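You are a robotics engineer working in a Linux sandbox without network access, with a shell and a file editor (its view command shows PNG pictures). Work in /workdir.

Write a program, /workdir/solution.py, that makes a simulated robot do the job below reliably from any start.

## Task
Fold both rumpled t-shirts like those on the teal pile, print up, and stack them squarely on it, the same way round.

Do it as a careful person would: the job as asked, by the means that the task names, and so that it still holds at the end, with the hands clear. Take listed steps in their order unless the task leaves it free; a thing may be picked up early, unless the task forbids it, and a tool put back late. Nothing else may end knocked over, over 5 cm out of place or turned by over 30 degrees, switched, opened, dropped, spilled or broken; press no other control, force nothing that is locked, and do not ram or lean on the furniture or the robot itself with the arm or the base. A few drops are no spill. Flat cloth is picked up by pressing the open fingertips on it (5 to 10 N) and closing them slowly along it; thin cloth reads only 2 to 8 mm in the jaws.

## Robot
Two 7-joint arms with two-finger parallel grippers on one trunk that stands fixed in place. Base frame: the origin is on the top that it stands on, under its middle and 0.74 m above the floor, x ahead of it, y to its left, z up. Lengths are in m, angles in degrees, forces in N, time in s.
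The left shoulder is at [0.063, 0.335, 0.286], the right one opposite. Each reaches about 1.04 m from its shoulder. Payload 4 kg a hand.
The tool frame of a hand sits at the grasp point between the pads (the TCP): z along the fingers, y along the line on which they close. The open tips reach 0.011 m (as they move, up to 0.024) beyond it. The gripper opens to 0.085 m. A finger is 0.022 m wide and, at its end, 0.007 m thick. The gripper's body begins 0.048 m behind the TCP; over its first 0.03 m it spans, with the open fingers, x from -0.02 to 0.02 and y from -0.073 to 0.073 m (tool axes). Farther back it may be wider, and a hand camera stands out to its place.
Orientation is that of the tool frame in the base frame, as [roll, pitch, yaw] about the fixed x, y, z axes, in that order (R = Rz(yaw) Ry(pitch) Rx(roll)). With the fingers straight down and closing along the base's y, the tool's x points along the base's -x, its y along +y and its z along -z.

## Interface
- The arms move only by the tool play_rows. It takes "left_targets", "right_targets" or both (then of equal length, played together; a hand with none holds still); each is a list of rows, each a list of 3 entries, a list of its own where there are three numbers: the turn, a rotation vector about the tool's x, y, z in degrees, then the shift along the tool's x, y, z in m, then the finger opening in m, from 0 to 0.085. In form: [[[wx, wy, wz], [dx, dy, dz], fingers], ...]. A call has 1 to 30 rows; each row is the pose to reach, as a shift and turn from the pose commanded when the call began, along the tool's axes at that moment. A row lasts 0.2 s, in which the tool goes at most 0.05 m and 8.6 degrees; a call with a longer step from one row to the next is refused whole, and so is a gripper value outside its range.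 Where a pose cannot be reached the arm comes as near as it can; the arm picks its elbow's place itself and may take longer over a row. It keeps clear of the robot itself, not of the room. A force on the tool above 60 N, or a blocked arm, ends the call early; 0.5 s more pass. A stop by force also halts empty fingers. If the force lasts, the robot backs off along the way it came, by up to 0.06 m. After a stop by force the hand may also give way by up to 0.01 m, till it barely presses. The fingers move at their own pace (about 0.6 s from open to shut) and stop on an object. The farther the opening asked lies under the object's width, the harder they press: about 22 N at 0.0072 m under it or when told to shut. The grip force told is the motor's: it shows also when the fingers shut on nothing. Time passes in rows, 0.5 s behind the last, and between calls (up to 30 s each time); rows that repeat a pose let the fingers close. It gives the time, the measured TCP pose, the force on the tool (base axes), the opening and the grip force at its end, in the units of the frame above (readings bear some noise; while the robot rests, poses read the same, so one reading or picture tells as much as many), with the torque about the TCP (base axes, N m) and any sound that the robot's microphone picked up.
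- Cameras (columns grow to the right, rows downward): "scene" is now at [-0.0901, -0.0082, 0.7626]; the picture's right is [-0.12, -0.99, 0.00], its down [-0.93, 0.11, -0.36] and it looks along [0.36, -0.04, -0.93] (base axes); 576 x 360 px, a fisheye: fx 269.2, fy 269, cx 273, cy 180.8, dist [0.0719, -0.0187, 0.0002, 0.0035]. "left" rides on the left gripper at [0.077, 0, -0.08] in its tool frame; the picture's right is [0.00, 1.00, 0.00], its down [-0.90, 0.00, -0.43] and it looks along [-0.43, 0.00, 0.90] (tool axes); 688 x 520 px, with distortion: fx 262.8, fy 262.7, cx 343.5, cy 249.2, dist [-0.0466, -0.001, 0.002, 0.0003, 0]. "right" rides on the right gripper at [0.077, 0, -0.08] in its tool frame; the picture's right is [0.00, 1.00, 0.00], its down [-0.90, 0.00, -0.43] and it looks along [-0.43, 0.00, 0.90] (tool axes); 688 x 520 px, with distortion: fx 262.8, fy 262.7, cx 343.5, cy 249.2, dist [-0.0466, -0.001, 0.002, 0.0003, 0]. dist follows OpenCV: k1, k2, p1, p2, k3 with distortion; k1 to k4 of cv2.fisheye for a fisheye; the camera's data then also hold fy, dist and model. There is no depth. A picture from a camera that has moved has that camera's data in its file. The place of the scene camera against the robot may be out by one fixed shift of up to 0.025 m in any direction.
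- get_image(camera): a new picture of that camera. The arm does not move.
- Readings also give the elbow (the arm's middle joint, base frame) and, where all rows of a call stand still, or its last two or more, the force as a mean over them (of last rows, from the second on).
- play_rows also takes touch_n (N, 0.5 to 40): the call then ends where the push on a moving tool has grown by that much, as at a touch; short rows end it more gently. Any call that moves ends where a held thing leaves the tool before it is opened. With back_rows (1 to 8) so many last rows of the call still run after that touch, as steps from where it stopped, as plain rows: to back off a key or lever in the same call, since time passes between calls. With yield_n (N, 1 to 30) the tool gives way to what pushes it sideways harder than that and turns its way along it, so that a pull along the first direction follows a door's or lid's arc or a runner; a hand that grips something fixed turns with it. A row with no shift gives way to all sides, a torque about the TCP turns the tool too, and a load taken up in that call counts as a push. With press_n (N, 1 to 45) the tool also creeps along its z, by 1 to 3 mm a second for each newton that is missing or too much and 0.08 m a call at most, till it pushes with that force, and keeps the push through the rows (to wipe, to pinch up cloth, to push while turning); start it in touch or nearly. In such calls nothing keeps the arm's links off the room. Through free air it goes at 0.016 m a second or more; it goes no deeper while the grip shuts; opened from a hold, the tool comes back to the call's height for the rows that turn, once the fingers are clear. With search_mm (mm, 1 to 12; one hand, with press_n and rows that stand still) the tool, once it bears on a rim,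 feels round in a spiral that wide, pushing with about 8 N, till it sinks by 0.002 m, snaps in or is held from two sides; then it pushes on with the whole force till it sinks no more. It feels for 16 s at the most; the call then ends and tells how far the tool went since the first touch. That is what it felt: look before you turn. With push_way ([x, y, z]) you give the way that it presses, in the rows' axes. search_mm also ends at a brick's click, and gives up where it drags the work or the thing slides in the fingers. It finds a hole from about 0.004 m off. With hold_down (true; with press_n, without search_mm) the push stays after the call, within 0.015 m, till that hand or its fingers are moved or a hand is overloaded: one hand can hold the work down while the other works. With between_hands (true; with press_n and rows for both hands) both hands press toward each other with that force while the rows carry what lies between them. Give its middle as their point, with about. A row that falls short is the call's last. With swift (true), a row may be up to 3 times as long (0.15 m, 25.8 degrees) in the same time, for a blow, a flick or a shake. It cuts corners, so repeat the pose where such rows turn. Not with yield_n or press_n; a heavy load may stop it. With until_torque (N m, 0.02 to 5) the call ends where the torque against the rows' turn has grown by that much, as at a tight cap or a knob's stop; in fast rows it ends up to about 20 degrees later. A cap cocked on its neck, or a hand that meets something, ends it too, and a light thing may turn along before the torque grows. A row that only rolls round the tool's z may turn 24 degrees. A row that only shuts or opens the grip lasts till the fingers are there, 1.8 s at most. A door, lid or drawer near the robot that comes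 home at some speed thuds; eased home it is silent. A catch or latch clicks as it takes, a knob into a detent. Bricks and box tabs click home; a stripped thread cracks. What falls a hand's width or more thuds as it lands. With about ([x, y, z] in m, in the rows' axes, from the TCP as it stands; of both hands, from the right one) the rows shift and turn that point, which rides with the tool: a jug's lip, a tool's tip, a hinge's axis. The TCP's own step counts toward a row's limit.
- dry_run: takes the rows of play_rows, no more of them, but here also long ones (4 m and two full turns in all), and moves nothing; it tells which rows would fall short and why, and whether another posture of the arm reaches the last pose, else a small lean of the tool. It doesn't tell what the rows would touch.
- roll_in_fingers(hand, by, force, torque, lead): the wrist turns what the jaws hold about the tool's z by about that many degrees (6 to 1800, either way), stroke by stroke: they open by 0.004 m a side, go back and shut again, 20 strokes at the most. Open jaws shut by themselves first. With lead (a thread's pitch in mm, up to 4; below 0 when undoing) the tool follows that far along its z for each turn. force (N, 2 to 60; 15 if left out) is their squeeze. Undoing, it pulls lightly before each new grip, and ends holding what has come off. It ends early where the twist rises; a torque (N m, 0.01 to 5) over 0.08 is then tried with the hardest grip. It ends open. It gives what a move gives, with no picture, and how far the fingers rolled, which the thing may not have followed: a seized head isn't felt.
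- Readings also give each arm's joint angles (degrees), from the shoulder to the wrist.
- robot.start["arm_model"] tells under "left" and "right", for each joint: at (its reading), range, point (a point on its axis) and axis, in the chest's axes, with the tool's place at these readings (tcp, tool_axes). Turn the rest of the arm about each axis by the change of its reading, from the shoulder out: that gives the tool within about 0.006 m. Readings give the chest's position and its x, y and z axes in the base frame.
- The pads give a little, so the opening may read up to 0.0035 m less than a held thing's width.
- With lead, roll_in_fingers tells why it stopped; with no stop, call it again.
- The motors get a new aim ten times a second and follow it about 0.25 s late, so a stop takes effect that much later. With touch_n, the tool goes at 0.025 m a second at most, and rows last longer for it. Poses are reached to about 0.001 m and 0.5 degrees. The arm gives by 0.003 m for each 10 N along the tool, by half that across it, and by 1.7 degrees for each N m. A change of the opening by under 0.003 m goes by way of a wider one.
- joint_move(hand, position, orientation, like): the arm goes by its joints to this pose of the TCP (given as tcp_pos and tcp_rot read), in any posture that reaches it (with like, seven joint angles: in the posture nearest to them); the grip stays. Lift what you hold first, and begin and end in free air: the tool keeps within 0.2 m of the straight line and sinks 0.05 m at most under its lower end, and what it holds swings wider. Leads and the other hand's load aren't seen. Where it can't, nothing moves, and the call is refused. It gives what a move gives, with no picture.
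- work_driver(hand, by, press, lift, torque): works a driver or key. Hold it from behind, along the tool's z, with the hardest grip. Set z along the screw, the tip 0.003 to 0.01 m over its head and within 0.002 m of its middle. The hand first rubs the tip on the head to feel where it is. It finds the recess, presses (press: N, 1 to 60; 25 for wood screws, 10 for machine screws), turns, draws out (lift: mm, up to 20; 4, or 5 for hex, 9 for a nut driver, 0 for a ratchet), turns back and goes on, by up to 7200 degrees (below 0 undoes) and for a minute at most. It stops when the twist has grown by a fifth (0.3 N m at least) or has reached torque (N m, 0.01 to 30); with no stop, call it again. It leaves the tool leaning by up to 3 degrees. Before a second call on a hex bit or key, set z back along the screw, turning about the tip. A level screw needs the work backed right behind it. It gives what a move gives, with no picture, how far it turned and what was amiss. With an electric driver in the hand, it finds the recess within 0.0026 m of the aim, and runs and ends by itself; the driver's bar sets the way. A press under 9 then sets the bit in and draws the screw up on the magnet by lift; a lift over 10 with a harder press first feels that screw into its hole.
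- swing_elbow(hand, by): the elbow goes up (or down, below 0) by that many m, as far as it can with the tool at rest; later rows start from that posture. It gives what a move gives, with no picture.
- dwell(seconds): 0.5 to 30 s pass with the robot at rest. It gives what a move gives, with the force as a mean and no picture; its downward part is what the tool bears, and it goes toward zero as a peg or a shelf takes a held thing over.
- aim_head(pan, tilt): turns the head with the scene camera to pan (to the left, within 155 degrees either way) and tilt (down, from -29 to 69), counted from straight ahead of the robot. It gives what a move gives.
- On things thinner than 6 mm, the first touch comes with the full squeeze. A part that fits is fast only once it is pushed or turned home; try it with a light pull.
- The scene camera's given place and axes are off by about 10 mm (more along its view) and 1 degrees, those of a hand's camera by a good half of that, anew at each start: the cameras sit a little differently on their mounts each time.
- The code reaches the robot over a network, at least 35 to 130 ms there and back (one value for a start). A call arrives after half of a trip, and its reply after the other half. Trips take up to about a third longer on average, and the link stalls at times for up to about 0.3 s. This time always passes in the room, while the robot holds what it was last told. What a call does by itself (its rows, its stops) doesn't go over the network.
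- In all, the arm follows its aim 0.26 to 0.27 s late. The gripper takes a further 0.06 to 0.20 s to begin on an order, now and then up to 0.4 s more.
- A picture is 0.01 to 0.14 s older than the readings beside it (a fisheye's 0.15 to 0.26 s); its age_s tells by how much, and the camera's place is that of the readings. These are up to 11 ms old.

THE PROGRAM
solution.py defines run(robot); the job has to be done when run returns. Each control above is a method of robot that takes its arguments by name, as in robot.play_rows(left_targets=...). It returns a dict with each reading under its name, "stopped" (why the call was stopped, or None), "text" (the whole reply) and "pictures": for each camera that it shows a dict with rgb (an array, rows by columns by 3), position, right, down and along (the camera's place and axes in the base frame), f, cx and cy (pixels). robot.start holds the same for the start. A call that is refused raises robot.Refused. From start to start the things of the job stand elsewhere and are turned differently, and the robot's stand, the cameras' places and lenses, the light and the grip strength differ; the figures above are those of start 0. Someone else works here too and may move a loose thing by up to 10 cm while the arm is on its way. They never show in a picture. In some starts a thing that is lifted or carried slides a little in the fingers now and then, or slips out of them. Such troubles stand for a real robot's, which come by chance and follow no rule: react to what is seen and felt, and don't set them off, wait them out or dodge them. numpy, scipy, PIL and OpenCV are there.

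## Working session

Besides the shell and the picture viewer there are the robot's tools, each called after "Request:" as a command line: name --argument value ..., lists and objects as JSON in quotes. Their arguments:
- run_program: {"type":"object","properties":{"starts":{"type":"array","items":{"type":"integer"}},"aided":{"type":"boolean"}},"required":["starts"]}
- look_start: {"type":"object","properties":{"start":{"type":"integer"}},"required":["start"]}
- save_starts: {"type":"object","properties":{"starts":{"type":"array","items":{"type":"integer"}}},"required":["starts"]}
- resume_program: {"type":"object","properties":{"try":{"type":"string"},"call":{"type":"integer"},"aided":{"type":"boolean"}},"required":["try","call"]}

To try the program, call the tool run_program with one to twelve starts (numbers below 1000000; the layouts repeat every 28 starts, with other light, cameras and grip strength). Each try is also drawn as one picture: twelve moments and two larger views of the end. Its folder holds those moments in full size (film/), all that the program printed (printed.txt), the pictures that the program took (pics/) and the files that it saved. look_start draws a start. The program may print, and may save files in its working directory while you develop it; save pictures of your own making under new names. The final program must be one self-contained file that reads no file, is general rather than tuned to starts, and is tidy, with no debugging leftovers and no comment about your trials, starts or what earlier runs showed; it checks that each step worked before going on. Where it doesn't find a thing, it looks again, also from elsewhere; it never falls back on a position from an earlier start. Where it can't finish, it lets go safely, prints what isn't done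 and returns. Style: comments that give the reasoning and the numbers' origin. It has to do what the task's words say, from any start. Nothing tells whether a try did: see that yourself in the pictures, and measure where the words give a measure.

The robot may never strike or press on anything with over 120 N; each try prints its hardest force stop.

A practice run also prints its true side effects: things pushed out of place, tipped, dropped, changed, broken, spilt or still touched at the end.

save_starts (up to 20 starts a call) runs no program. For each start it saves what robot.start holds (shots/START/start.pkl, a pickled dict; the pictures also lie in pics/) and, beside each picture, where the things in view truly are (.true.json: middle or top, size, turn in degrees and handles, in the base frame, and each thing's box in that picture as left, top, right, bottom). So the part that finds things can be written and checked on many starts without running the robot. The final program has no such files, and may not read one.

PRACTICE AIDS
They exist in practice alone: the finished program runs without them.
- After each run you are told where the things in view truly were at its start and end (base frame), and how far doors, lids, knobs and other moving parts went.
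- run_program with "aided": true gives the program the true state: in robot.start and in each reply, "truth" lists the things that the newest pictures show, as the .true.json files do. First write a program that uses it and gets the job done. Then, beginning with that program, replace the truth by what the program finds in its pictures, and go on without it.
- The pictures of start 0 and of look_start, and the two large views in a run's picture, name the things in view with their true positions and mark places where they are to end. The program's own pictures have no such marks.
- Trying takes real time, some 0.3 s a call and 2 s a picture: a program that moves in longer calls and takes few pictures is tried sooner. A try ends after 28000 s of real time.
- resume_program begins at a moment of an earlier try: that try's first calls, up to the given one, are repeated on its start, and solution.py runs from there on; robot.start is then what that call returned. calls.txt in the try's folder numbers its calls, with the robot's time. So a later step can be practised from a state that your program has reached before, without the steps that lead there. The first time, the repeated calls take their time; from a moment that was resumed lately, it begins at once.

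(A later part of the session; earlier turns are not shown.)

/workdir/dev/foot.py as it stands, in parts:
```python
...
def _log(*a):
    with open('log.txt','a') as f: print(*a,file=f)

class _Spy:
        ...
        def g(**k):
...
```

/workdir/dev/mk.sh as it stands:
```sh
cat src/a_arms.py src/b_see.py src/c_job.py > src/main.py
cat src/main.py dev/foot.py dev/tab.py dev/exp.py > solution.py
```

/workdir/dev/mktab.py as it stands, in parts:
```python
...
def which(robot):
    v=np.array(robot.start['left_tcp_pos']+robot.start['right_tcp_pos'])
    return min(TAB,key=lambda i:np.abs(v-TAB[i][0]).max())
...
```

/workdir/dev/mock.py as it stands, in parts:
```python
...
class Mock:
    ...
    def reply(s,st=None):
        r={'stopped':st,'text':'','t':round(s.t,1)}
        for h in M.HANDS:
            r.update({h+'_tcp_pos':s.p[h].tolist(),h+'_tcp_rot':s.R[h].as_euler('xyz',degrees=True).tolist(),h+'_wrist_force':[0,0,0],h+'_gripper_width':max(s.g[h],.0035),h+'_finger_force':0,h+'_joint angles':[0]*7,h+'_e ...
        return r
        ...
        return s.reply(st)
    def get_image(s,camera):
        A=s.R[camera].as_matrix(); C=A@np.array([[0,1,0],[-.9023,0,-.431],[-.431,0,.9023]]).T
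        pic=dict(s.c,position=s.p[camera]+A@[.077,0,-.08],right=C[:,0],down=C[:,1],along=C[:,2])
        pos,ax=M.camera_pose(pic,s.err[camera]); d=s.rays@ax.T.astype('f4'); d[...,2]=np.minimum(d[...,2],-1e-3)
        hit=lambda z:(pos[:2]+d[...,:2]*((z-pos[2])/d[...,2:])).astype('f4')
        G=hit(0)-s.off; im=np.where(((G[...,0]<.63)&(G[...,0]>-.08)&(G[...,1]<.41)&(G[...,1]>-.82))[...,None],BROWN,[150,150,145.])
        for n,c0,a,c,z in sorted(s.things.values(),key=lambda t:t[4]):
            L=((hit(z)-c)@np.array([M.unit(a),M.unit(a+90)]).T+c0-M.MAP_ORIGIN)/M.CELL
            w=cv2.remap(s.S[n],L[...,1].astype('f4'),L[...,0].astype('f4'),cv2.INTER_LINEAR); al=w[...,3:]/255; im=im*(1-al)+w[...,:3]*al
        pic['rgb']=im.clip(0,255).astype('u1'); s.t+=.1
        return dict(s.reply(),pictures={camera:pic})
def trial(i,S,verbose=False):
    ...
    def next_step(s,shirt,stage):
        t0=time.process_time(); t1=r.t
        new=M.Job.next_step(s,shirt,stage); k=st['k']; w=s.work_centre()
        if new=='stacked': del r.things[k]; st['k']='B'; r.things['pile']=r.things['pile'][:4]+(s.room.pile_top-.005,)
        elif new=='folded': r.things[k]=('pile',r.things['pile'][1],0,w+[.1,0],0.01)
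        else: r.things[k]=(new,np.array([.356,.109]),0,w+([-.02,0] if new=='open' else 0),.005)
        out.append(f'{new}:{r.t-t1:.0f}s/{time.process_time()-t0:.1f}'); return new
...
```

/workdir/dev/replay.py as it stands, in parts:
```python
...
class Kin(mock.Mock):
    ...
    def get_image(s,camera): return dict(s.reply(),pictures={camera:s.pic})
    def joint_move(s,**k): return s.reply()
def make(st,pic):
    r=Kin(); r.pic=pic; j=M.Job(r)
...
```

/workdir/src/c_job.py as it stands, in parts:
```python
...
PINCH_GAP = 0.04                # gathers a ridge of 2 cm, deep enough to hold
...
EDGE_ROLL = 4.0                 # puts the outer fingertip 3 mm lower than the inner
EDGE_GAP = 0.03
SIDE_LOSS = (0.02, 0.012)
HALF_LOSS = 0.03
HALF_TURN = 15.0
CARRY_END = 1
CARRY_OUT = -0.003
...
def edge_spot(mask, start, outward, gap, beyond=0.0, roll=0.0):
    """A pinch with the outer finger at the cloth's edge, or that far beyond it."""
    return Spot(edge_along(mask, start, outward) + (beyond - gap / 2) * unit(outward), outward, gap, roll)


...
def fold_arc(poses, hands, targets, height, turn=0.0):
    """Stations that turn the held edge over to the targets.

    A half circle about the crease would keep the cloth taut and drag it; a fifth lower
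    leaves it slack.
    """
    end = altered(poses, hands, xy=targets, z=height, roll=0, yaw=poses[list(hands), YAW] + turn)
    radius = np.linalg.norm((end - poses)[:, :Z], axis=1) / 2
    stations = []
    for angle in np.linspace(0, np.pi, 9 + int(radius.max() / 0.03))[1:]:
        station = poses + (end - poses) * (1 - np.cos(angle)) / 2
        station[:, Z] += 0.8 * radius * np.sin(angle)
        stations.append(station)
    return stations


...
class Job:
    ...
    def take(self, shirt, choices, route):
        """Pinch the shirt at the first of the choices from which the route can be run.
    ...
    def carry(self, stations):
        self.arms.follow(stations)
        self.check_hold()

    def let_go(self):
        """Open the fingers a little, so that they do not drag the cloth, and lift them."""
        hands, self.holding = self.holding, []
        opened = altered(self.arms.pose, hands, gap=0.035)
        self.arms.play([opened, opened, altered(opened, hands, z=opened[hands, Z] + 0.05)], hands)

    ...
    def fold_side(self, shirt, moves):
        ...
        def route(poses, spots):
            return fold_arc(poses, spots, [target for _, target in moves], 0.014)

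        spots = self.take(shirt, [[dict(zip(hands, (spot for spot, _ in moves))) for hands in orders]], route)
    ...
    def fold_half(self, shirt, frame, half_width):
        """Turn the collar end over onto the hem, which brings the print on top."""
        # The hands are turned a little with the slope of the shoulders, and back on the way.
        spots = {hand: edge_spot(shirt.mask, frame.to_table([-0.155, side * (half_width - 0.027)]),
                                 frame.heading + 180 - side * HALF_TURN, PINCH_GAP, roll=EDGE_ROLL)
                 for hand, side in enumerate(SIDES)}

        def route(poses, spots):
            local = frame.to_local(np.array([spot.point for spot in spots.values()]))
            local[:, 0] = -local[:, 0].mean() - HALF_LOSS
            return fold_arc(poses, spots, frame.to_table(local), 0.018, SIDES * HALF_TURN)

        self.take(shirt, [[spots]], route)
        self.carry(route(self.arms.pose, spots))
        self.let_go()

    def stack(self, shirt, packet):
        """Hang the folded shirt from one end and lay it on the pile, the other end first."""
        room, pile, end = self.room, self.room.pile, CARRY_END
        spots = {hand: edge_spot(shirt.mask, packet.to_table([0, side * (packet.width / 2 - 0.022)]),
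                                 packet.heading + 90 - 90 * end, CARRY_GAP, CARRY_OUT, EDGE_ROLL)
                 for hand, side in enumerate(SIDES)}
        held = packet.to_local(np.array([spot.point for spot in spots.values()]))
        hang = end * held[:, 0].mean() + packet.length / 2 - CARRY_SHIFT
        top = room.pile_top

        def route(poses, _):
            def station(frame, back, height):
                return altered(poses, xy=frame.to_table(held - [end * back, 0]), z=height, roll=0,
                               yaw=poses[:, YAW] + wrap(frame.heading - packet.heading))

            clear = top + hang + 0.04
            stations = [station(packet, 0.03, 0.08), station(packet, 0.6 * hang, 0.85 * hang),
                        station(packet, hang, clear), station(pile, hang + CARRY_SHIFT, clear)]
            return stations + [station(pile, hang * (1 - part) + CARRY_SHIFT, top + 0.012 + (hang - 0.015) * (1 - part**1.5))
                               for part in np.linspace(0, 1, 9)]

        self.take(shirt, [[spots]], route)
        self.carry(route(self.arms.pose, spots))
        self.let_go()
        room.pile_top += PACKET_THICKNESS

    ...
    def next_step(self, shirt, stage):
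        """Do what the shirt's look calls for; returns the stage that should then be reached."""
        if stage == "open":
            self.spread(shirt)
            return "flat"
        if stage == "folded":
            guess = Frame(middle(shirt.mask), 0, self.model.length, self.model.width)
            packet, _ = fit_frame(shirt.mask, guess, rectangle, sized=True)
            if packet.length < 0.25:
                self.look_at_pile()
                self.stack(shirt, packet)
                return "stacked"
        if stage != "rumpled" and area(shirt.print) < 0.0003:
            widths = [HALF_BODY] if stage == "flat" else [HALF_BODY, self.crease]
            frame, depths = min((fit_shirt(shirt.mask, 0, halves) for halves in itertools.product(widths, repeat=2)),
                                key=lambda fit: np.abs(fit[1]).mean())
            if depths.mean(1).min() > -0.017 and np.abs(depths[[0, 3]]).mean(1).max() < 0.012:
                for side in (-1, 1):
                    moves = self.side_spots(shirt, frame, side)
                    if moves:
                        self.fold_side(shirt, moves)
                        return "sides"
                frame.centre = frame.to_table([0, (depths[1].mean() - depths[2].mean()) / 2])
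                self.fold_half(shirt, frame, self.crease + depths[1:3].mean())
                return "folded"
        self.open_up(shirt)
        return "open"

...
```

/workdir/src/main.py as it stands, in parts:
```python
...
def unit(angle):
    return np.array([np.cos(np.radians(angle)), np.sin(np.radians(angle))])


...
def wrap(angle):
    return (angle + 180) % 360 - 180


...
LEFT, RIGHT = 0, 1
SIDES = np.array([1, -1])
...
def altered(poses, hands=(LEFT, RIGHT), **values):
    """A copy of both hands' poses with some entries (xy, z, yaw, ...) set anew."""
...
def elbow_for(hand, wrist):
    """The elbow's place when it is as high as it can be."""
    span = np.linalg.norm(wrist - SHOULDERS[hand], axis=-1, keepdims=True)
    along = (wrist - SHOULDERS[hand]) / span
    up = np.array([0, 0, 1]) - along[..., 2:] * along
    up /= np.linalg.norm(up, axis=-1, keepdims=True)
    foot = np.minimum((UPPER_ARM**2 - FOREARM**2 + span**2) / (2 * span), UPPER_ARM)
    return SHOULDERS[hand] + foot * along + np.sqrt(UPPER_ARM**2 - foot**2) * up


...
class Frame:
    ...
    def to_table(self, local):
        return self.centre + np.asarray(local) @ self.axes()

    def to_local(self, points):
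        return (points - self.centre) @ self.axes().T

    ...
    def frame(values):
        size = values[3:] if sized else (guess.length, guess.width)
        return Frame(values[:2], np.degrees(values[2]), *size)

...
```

```bash
cd /workdir && python3 - <<'E'
def sub(f,a,b):
    s=open(f).read(); assert s.count(a)==1,(f,a,s.count(a)); open(f,'w').write(s.replace(a,b))
C='src/c_job.py'
sub(C,"station[:, Z] += 0.8 * radius * np.sin(angle)","station[list(hands), Z] += np.maximum(0.8 * radius[list(hands)], 0.022) * np.sin(angle)")
sub(C,'''            return fold_arc(poses, spots, [target for _, target in moves], 0.014)
''','''            targets = np.array([target for _, target in moves])
            beyond = targets - SIDE_OVER * unit(moves[0][0].outward)
            stations = fold_arc(poses, spots, beyond, 0.014 + SIDE_OVER / 4)
            return stations + [altered(stations[-1], spots, xy=targets, z=0.014)]
''')
sub(C,"EDGE_GAP = 0.03\n","EDGE_GAP = 0.03\nSIDE_OVER = 0.0\nNARROW = -0.03\n")
sub(C,"depths.mean(1).min() > -0.017","depths.mean(1).min() > NARROW")
s=open('dev/mock.py').read()
s=s.replace("        elif new=='folded'","        elif new=='sides': r.things[k]=('strip' if r.things[k][0]=='one side' else 'one side',np.array([.356,.109]),0,w,.005)\n        elif new=='folded'")
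s=s.replace("    def get_image(s,camera):","    def joint_move(s,**k): return s.reply()\n    def get_image(s,camera):")
open('dev/mock.py','w').write(s)
E
cat > dev/exp.py <<'E'
DEV={'steps':8,'shirts':1,'scene':True}
VAR={0:(0,1,-.003,.04),1:(.025,-1,-.003,.04),8:(0,-1,.004,.04),17:(.025,1,.006,.05),24:(0,-1,-.003,.04),5:(.025,1,-.003,.04),9:(0,1,.006,.05),12:(.025,-1,-.003,.03)}
def setup(robot):
    i=which(robot); g=globals()
    g['SIDE_OVER'],g['CARRY_END'],g['CARRY_OUT'],g['CARRY_GAP']=VAR[i]
    _log('start',i,VAR[i])
E
sh dev/mk.sh; timeout 500 python3 dev/mock.py "[0,9,17]"; sed -i 's/^CARRY_END = 1/CARRY_END = -1/' src/main.py;  timeout 200 python3 dev/mock.py "[24]" v; sh dev/mk.sh
```

```text
0 t=364 survey 22s e=[-0.2  0.1] top=0.039 edge=0.628 0.186x0.173 h=2.0 open:17s/0.8 flat:17s/1.0 sides:10s/1.0 sides:11s/1.1 sides:10s/1.1 sides:11s/1.1 sides:10s/1.3 sides:11s/1.2 sides:10s/1.3 sides:11s/1.1 sides:10s/1.2 sides:11s/1.1 sides:10s/1.1 sides:11s/1.2 sides:10s/1.0 sides:11s/1.2 sides:10s/1.2 sides:11s/1.1 sides:10s/1.2 sides:11s/1.4 sides:10s/1.1 sides:11s/1.2 sides:10s/1.2 sides:11s/1.2 FAIL a shirt would not lie right
9 t=366 survey 21s e=[-0.4 -1.7] top=0.033 edge=0.578 0.190x0.176 h=1.9 open:17s/1.0 flat:17s/0.9 sides:10s/0.9 sides:11s/1.1 sides:10s/1.0 sides:11s/1.1 sides:10s/1.0 sides:11s/1.2 sides:10s/1.1 sides:11s/1.2 sides:10s/1.3 sides:11s/1.4 sides:10s/1.2 sides:11s/1.1 sides:10s/1.1 sides:11s/1.4 sides:10s/1.1 sides:11s/1.3 sides:10s/1.2 sides:11s/1.3 sides:10s/1.1 sides:11s/1.3 sides:10s/1.2 sides:11s/1.3 FAIL a shirt would not lie right
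17 t=365 survey 22s e=[-0.9 -0.7] top=0.037 edge=0.628 0.188x0.174 h=2.1 open:18s/0.9 flat:17s/0.8 sides:10s/0.9 sides:11s/1.2 sides:10s/1.1 sides:11s/1.2 sides:10s/1.1 sides:11s/1.3 sides:10s/1.2 sides:11s/1.1 sides:10s/1.1 sides:11s/1.3 sides:10s/1.1 sides:11s/1.3 sides:10s/1.2 sides:11s/1.4 sides:10s/1.1 sides:11s/1.2 sides:10s/1.2 sides:11s/1.3 sides:10s/1.2 sides:11s/1.1 sides:10s/1.1 sides:11s/1.2 FAIL a shirt would not lie right
    [[0.194, 0.35, 222.678, -25.0, 0.0], [0.336, 0.196, 222.678, 0.0, 0.0]]
    [[0.402, 0.238, 193.57, 0.0, 0.0], [0.458, 0.006, 193.57, 0.0, 0.0]]
    [[0.285, -0.05, 179.098, 0.0, 0.0], [0.557, -0.023, 179.098, 10.0, 0.0]]
    [[0.302, 0.259, 179.342, 0.0, 0.0], [0.563, 0.206, 179.342, 15.0, 0.0]]
    [[0.562, 0.181, 175.705, 15.0, 0.0]]
    [[0.302, 0.259, 179.342, 0.0, 0.0], [0.563, 0.206, 179.342, 15.0, 0.0]]
    [[0.562, 0.181, 175.705, 15.0, 0.0]]
    [[0.302, 0.259, 179.342, 0.0, 0.0], [0.563, 0.206, 179.342, 15.0, 0.0]]
    [[0.562, 0.181, 175.705, 15.0, 0.0]]
    [[0.302, 0.259, 179.342, 0.0, 0.0], [0.563, 0.206, 179.342, 15.0, 0.0]]
    [[0.562, 0.181, 175.705, 15.0, 0.0]]
    [[0.302, 0.259, 179.342, 0.0, 0.0], [0.563, 0.206, 179.342, 15.0, 0.0]]
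    [[0.562, 0.181, 175.705, 15.0, 0.0]]
    [[0.302, 0.259, 179.342, 0.0, 0.0], [0.563, 0.206, 179.342, 15.0, 0.0]]
    [[0.562, 0.181, 175.705, 15.0, 0.0]]
    [[0.302, 0.259, 179.342, 0.0, 0.0], [0.563, 0.206, 179.342, 15.0, 0.0]]
    [[0.562, 0.181, 175.705, 15.0, 0.0]]
    [[0.302, 0.259, 179.342, 0.0, 0.0], [0.563, 0.206, 179.342, 15.0, 0.0]]
    [[0.562, 0.181, 175.705, 15.0, 0.0]]
    [[0.302, 0.259, 179.342, 0.0, 0.0], [0.563, 0.206, 179.342, 15.0, 0.0]]
    [[0.562, 0.181, 175.705, 15.0, 0.0]]
    [[0.302, 0.259, 179.342, 0.0, 0.0], [0.563, 0.206, 179.342, 15.0, 0.0]]
    [[0.562, 0.181, 175.705, 15.0, 0.0]]
    [[0.302, 0.259, 179.342, 0.0, 0.0], [0.563, 0.206, 179.342, 15.0, 0.0]]
24 t=365 survey 22s e=[-0.9 -0.1] top=0.039 edge=0.628 0.188x0.175 h=3.0 open:17s/1.0 flat:17s/0.8 sides:10s/1.0 sides:11s/1.1 sides:10s/1.2 sides:11s/1.3 sides:10s/1.1 sides:11s/1.1 sides:10s/1.1 sides:11s/1.4 sides:10s/1.3 sides:11s/1.1 sides:10s/1.2 sides:11s/1.2 sides:10s/1.2 sides:11s/1.1 sides:10s/1.1 sides:11s/1.1 sides:10s/1.2 sides:11s/1.2 sides:10s/1.1 sides:11s/1.3 sides:10s/1.1 sides:11s/1.3 FAIL a shirt would not lie right
```

```bash
cd /workdir && sed -i "s|^    return S$|    S['strip'][...,3]*=abs(M.MAP[...,1]-.109)<.087\n    return S|" dev/mock.py && timeout 500 python3 dev/mock.py "[0,9,17]"; sed -i 's/^CARRY_END = 1/CARRY_END = -1/' src/main.py;  timeout 200 python3 dev/mock.py "[24]" v; sh dev/mk.sh
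```

```text
0 t=229 survey 22s e=[-0.2  0.1] top=0.039 edge=0.628 0.186x0.173 h=2.0 open:17s/0.9 flat:17s/0.9 sides:10s/0.9 sides:11s/1.2 folded:12s/1.2 stacked:14s/1.9 open:23s/1.4 flat:17s/0.7 sides:10s/0.8 sides:11s/1.1 folded:12s/1.2 stacked:15s/1.9
Setback: the cloth is out of reach.
Setback: the cloth is out of reach.
Setback: the cloth is out of reach.
Setback: the cloth is out of reach.
Setback: the cloth is out of reach.
Setback: the cloth is out of reach.
Setback: the cloth is out of reach.
Setback: the cloth is out of reach.
9 t=298 survey 21s e=[-0.4 -1.7] top=0.033 edge=0.578 0.190x0.176 h=1.9 open:17s/0.9 flat:17s/0.8 sides:10s/1.0 sides:11s/1.3 open:18s/2.6 flat:17s/1.0 sides:10s/0.9 sides:11s/1.0 open:18s/2.5 flat:17s/0.9 sides:10s/0.8 sides:11s/1.2 open:18s/2.5 flat:17s/0.9 sides:10s/0.9 sides:11s/1.2 FAIL a shirt would not lie right
17 t=230 survey 22s e=[-0.9 -0.7] top=0.037 edge=0.628 0.188x0.174 h=2.1 open:18s/1.1 flat:17s/0.9 sides:10s/1.1 sides:11s/1.3 folded:12s/1.1 stacked:14s/1.9 open:23s/1.5 flat:17s/0.8 sides:10s/0.9 sides:11s/1.1 folded:12s/1.2 stacked:15s/1.7
    [[0.194, 0.35, 222.678, -25.0, 0.0], [0.336, 0.196, 222.678, 0.0, 0.0]]
    [[0.402, 0.238, 193.57, 0.0, 0.0], [0.458, 0.006, 193.57, 0.0, 0.0]]
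    [[0.285, -0.05, 179.098, 0.0, 0.0], [0.557, -0.023, 179.098, 10.0, 0.0]]
    [[0.302, 0.259, 179.342, 0.0, 0.0], [0.563, 0.206, 179.342, 15.0, 0.0]]
    [[0.217, 0.154, 254.445, 10.0, 4.0], [0.213, 0.029, 104.445, -10.0, -4.0]]
    [[0.417, 0.152, 271.946, -5.0, 4.0], [0.418, 0.026, 91.946, 0.0, -4.0]]
    [[0.268, -0.48, 99.846, 25.0, 0.0], [0.31, -0.722, 189.846, 0.0, 0.0]]
    [[0.404, 0.236, 193.213, 0.0, 0.0], [0.458, 0.006, 193.213, 0.0, 0.0]]
    [[0.288, -0.049, 179.127, 0.0, 0.0], [0.558, -0.023, 179.127, 10.0, 0.0]]
    [[0.303, 0.261, 179.41, 0.0, 0.0], [0.563, 0.206, 179.41, 15.0, 0.0]]
    [[0.217, 0.154, 254.396, 10.0, 4.0], [0.213, 0.03, 104.396, -10.0, -4.0]]
    [[0.416, 0.152, 272.24, -5.0, 4.0], [0.418, 0.026, 92.24, 0.0, -4.0]]
24 t=230 survey 22s e=[-0.9 -0.1] top=0.039 edge=0.628 0.188x0.175 h=3.0 open:17s/1.0 flat:17s/0.8 sides:10s/0.9 sides:11s/1.2 folded:12s/1.1 stacked:14s/1.8 open:23s/2.5 flat:17s/0.7 sides:10s/1.0 sides:11s/1.1 folded:12s/1.1 stacked:15s/1.7
```

```bash
cd /workdir && python3 - <<'E'
def sub(f,a,b):
    s=open(f).read(); assert s.count(a)==1,(f,a,s.count(a)); open(f,'w').write(s.replace(a,b))
C='src/c_job.py'
s=open(C).read()
i=s.index('        # The hands are turned a little with the slope'); k=s.index('    def stack(self')
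s=s[:i]+'''        # The hands are turned with the slope of the shoulders, the more so where the left
        # arm has to lean away from its base.
        choices = [[{hand: edge_spot(shirt.mask, frame.to_table([-0.15, side * (half_width - inset)]),
                                     frame.heading + 180 - side * turn, PINCH_GAP)
                     for hand, side, turn in zip((LEFT, RIGHT), SIDES, turns)}]
                   for inset in (0.027, 0.04) for turns in ((15, 15), (0, 0), (-15, 15), (30, 30))]

        def route(poses, spots):
            local = frame.to_local(np.array([spot.point for spot in spots.values()]))
            local[:, 0] = -local[:, 0].mean() - HALF_LOSS
            turns = [wrap(frame.heading + 180 - spot.outward) for spot in spots.values()]
            return fold_arc(poses, spots, frame.to_table(local), 0.018, turns)

        spots = self.take(shirt, choices, route)
        self.carry(route(self.arms.pose, spots))
        self.let_go()

'''+s[k:]
s=s.replace("HALF_TURN = 15.0\n","")
open(C,'w').write(s)
E
sh dev/mk.sh;timeout 500 python3 dev/mock.py "[9]" v;  sed -i 's/^CARRY_END = 1/CARRY_END = -1/' src/main.py;  timeout 200 python3 dev/mock.py "[9,5]"; sh dev/mk.sh
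```

```text
    [[0.184, 0.332, 208.523, -30.0, 0.0], [0.284, 0.148, 208.523, 0.0, 0.0]]
    [[0.354, 0.236, 193.213, 0.0, 0.0], [0.408, 0.006, 193.213, 0.0, 0.0]]
    [[0.24, -0.049, 179.307, 0.0, 0.0], [0.508, -0.023, 179.307, 10.0, 0.0]]
    [[0.254, 0.258, 179.347, 0.0, 0.0], [0.514, 0.204, 179.347, 15.0, 0.0]]
    [[0.17, 0.154, 254.146, 10.0, 0.0], [0.165, 0.029, 284.146, 25.0, 0.0]]
    [[0.496, 0.155, 272.208, -5.0, -4.0], [0.497, 0.03, 92.208, 0.0, 4.0]]
    [[0.242, -0.484, 83.4, 25.0, 0.0], [0.214, -0.726, 173.4, 0.0, 0.0]]
    [[0.354, 0.236, 193.213, 0.0, 0.0], [0.408, 0.006, 193.213, 0.0, 0.0]]
    [[0.24, -0.049, 179.299, 0.0, 0.0], [0.508, -0.023, 179.299, 10.0, 0.0]]
    [[0.254, 0.258, 179.337, 0.0, 0.0], [0.514, 0.203, 179.337, 15.0, 0.0]]
    [[0.17, 0.154, 254.243, 10.0, 0.0], [0.165, 0.028, 284.243, 25.0, 0.0]]
    [[0.496, 0.155, 272.162, -5.0, -4.0], [0.497, 0.03, 92.162, 0.0, 4.0]]
9 t=233 survey 21s e=[-0.4 -1.7] top=0.033 edge=0.578 0.190x0.176 h=1.9 open:17s/1.0 flat:17s/1.0 sides:10s/1.0 sides:11s/1.1 folded:12s/1.2 stacked:14s/1.7 open:23s/1.4 flat:17s/0.9 sides:10s/0.9 sides:11s/1.0 folded:12s/1.1 stacked:15s/1.7
9 t=233 survey 21s e=[-0.4 -1.7] top=0.033 edge=0.578 0.190x0.176 h=1.9 open:17s/0.8 flat:17s/1.0 sides:10s/0.9 sides:11s/1.3 folded:12s/1.1 stacked:14s/1.9 open:23s/1.4 flat:17s/0.9 sides:10s/1.0 sides:11s/1.1 folded:12s/1.0 stacked:15s/1.6
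5 t=228 survey 21s e=[-1.   0.8] top=0.040 edge=0.628 0.188x0.174 h=1.2 open:17s/1.0 flat:17s/0.8 sides:10s/1.0 sides:11s/1.1 folded:12s/1.3 stacked:14s/1.9 open:22s/1.9 flat:17s/0.7 sides:10s/0.8 sides:11s/1.1 folded:12s/1.1 stacked:15s/1.7
```

Request:
run_program --starts '[0,1,8,17,24,5,9,12]'

```text
start 0: the program ran to its end; ended at 148 s after 71 calls; force stops 0; side effects: none; picture: runs/015_start0/film.png
truly, at the start (base frame, m): teal t-shirt middle [0.218, 0.154, 0.009]; teal t-shirt middle [0.155, -0.59, 0.009]; folded teal t-shirt middle [0.443, -0.196, 0.03], turned -89.0 degrees; folded teal t-shirt middle [0.45, -0.202, 0.01], turned -91.0 degrees
truly, at the end (base frame, m): teal t-shirt middle [0.436, -0.197, 0.054]; teal t-shirt middle [0.155, -0.59, 0.009]; folded teal t-shirt middle [0.444, -0.196, 0.03], turned -89.0 degrees; folded teal t-shirt middle [0.451, -0.202, 0.01], turned -92.0 degrees

start 1: the program ran to its end; ended at 150 s after 73 calls; force stops 0; side effects: none; picture: runs/015_start1/film.png
truly, at the start (base frame, m): teal t-shirt middle [0.234, 0.151, 0.009]; teal t-shirt middle [0.213, -0.562, 0.009]; folded teal t-shirt middle [0.443, -0.196, 0.03], turned -89.0 degrees; folded teal t-shirt middle [0.45, -0.202, 0.01], turned -91.0 degrees
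truly, at the end (base frame, m): teal t-shirt middle [0.44, -0.195, 0.056]; teal t-shirt middle [0.213, -0.562, 0.009]; folded teal t-shirt middle [0.442, -0.196, 0.03], turned -88.0 degrees; folded teal t-shirt middle [0.449, -0.202, 0.01], turned -91.0 degrees

start 8: the program ran to its end; ended at 158 s after 74 calls; force stops 0; side effects: none; picture: runs/015_start8/film.png
truly, at the start (base frame, m): teal t-shirt middle [0.248, 0.141, 0.009]; teal t-shirt middle [0.207, -0.59, 0.009]; folded teal t-shirt middle [0.443, -0.196, 0.03], turned -89.0 degrees; folded teal t-shirt middle [0.45, -0.202, 0.01], turned -91.0 degrees
truly, at the end (base frame, m): teal t-shirt middle [0.192, 0.105, 0.012]; teal t-shirt middle [0.207, -0.59, 0.009]; folded teal t-shirt middle [0.443, -0.196, 0.03], turned -89.0 degrees; folded teal t-shirt middle [0.45, -0.202, 0.01], turned -91.0 degrees
Setback: the cloth is out of reach.
Setback: the cloth is out of reach.

start 17: the program ran to its end; ended at 226 s after 93 calls; force stops 0; side effects: none; picture: runs/015_start17/film.png
truly, at the start (base frame, m): teal t-shirt middle [0.244, 0.206, 0.009]; teal t-shirt middle [0.249, -0.577, 0.009]; folded teal t-shirt middle [0.443, -0.196, 0.03], turned -89.0 degrees; folded teal t-shirt middle [0.45, -0.202, 0.01], turned -91.0 degrees
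truly, at the end (base frame, m): teal t-shirt middle [0.249, 0.079, 0.009]; teal t-shirt middle [0.249, -0.577, 0.009]; folded teal t-shirt middle [0.443, -0.196, 0.03], turned -89.0 degrees; folded teal t-shirt middle [0.45, -0.202, 0.01], turned -91.0 degrees
Setback: an arm fell short of its goal.
Setback: stopped in row 6 (left hand): the held thing left the tool; the commanded pose is now the measured one.

start 24: the program ran to its end; ended at 152 s after 74 calls; force stops 0; side effects: none; picture: runs/015_start24/film.png
truly, at the start (base frame, m): teal t-shirt middle [0.187, 0.213, 0.009]; teal t-shirt middle [0.184, -0.611, 0.009]; folded teal t-shirt middle [0.443, -0.196, 0.03], turned -89.0 degrees; folded teal t-shirt middle [0.45, -0.202, 0.01], turned -91.0 degrees
truly, at the end (base frame, m): teal t-shirt middle [0.444, -0.193, 0.056]; teal t-shirt middle [0.184, -0.611, 0.009]; folded teal t-shirt middle [0.443, -0.196, 0.03], turned -89.0 degrees; folded teal t-shirt middle [0.45, -0.202, 0.01], turned -91.0 degrees

start 5: the program ran to its end; ended at 145 s after 73 calls; force stops 0; side effects: none; picture: runs/015_start5/film.png
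truly, at the start (base frame, m): teal t-shirt middle [0.172, 0.197, 0.009]; teal t-shirt middle [0.147, -0.52, 0.009]; folded teal t-shirt middle [0.443, -0.146, 0.03], turned -89.0 degrees; folded teal t-shirt middle [0.45, -0.152, 0.01], turned -91.0 degrees
truly, at the end (base frame, m): teal t-shirt middle [0.428, -0.143, 0.053]; teal t-shirt middle [0.147, -0.52, 0.009]; folded teal t-shirt middle [0.445, -0.146, 0.03], turned -89.0 degrees; folded teal t-shirt middle [0.452, -0.152, 0.01], turned -91.0 degrees

start 9: the program ran to its end; ended at 158 s after 73 calls; force stops 0; side effects: none; picture: runs/015_start9/film.png
truly, at the start (base frame, m): teal t-shirt middle [0.143, 0.201, 0.009]; teal t-shirt middle [0.124, -0.584, 0.009]; folded teal t-shirt middle [0.393, -0.196, 0.03], turned -89.0 degrees; folded teal t-shirt middle [0.4, -0.202, 0.01], turned -91.0 degrees
truly, at the end (base frame, m): teal t-shirt middle [0.383, -0.189, 0.053]; teal t-shirt middle [0.124, -0.584, 0.009]; folded teal t-shirt middle [0.396, -0.196, 0.03], turned -89.0 degrees; folded teal t-shirt middle [0.402, -0.202, 0.01], turned -92.0 degrees

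start 12: the program ran to its end; ended at 156 s after 72 calls; force stops 0; side effects: none; picture: runs/015_start12/film.png
truly, at the start (base frame, m): teal t-shirt middle [0.26, 0.193, 0.009]; teal t-shirt middle [0.241, -0.545, 0.009]; folded teal t-shirt middle [0.443, -0.196, 0.03], turned -89.0 degrees; folded teal t-shirt middle [0.45, -0.202, 0.01], turned -91.0 degrees
truly, at the end (base frame, m): teal t-shirt middle [0.437, -0.205, 0.057]; teal t-shirt middle [0.241, -0.545, 0.009]; folded teal t-shirt middle [0.443, -0.196, 0.03], turned -89.0 degrees; folded teal t-shirt middle [0.45, -0.202, 0.01], turned -91.0 degrees
```

```bash
cd /workdir; cat > dev/sheet.py <<'E'
import sys,glob,cv2,numpy as np,os
# usage: sheet.py out cols item...  item = run dir (all its v pictures from the 'first'-th on, one row) or a glob
out,cols=sys.argv[1],int(sys.argv[2])
W,H=int(os.environ.get('W',280)),int(os.environ.get('H',300)); skip=int(os.environ.get('SKIP',1))
def tile(f):
    c=np.zeros((H,W,3),'u1')
    if f is None: return c
    im=cv2.imread(f); b=os.path.basename(f)
    if b.startswith('v') and not os.environ.get('FULL'):
        hsv=cv2.cvtColor(im,cv2.COLOR_BGR2HSV); m=((hsv[...,0]>70)&(hsv[...,0]<100)&(hsv[...,1]>90)).astype('u1')
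        n,l,st,ce=cv2.connectedComponentsWithStats(m); want=(360,130) if 'pile' in b else (210,200)
        ok=[k for k in range(1,n) if st[k,4]>2500] or [0]
        k=min(ok,key=lambda k:np.hypot(*(ce[k]-want))); x,y,w,h,_=st[k]; r=80 if 'pile' in b or ('folded' in b and max(w,h)<140) else 125
        cx,cy=x+w//2,y+h//2; rh=int(r*H/W); im=np.pad(im,((200,200),(200,200),(0,0)))[cy+200-rh:cy+200+rh,cx+200-r:cx+200+r]
    s=min(W/im.shape[1],H/im.shape[0]); im=cv2.resize(im,None,fx=s,fy=s,interpolation=cv2.INTER_CUBIC)[:H,:W]
    c[:im.shape[0],:im.shape[1]]=im
    cv2.putText(c,f.split('/')[-2].split('start')[1]+' '+b[:-4],(3,14),0,0.5,(255,255,255),1); return c
fs=[]
for p in sys.argv[3:]:
    if os.path.isdir(p):
        g=sorted(glob.glob(p+'/v*.png'))[skip:]
        g=[f for i,f in enumerate(g) if not('pile' in f and i and 'folded' in g[i-1] and i+1<len(g) and not os.environ.get('ALL'))]
        fs+=g+[None]*(-len(g)%cols)
    else: fs+=sorted(glob.glob(p))
fs+=[None]*(-len(fs)%cols); ims=[tile(f) for f in fs]
cv2.imwrite(out,np.vstack([np.hstack(ims[i:i+cols]) for i in range(0,len(ims),cols)]))
E
SKIP=2 W=300 H=300 python3 dev/sheet.py /tmp/a.png 6 runs/015_start{0,1,24,5}; SKIP=2 W=300 H=300 python3 dev/sheet.py /tmp/b.png 6 runs/015_start{9,12,8}; SKIP=1 W=300 H=300 python3 dev/sheet.py /tmp/c.png 5 runs/015_start17
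```

```text
(no output)
```

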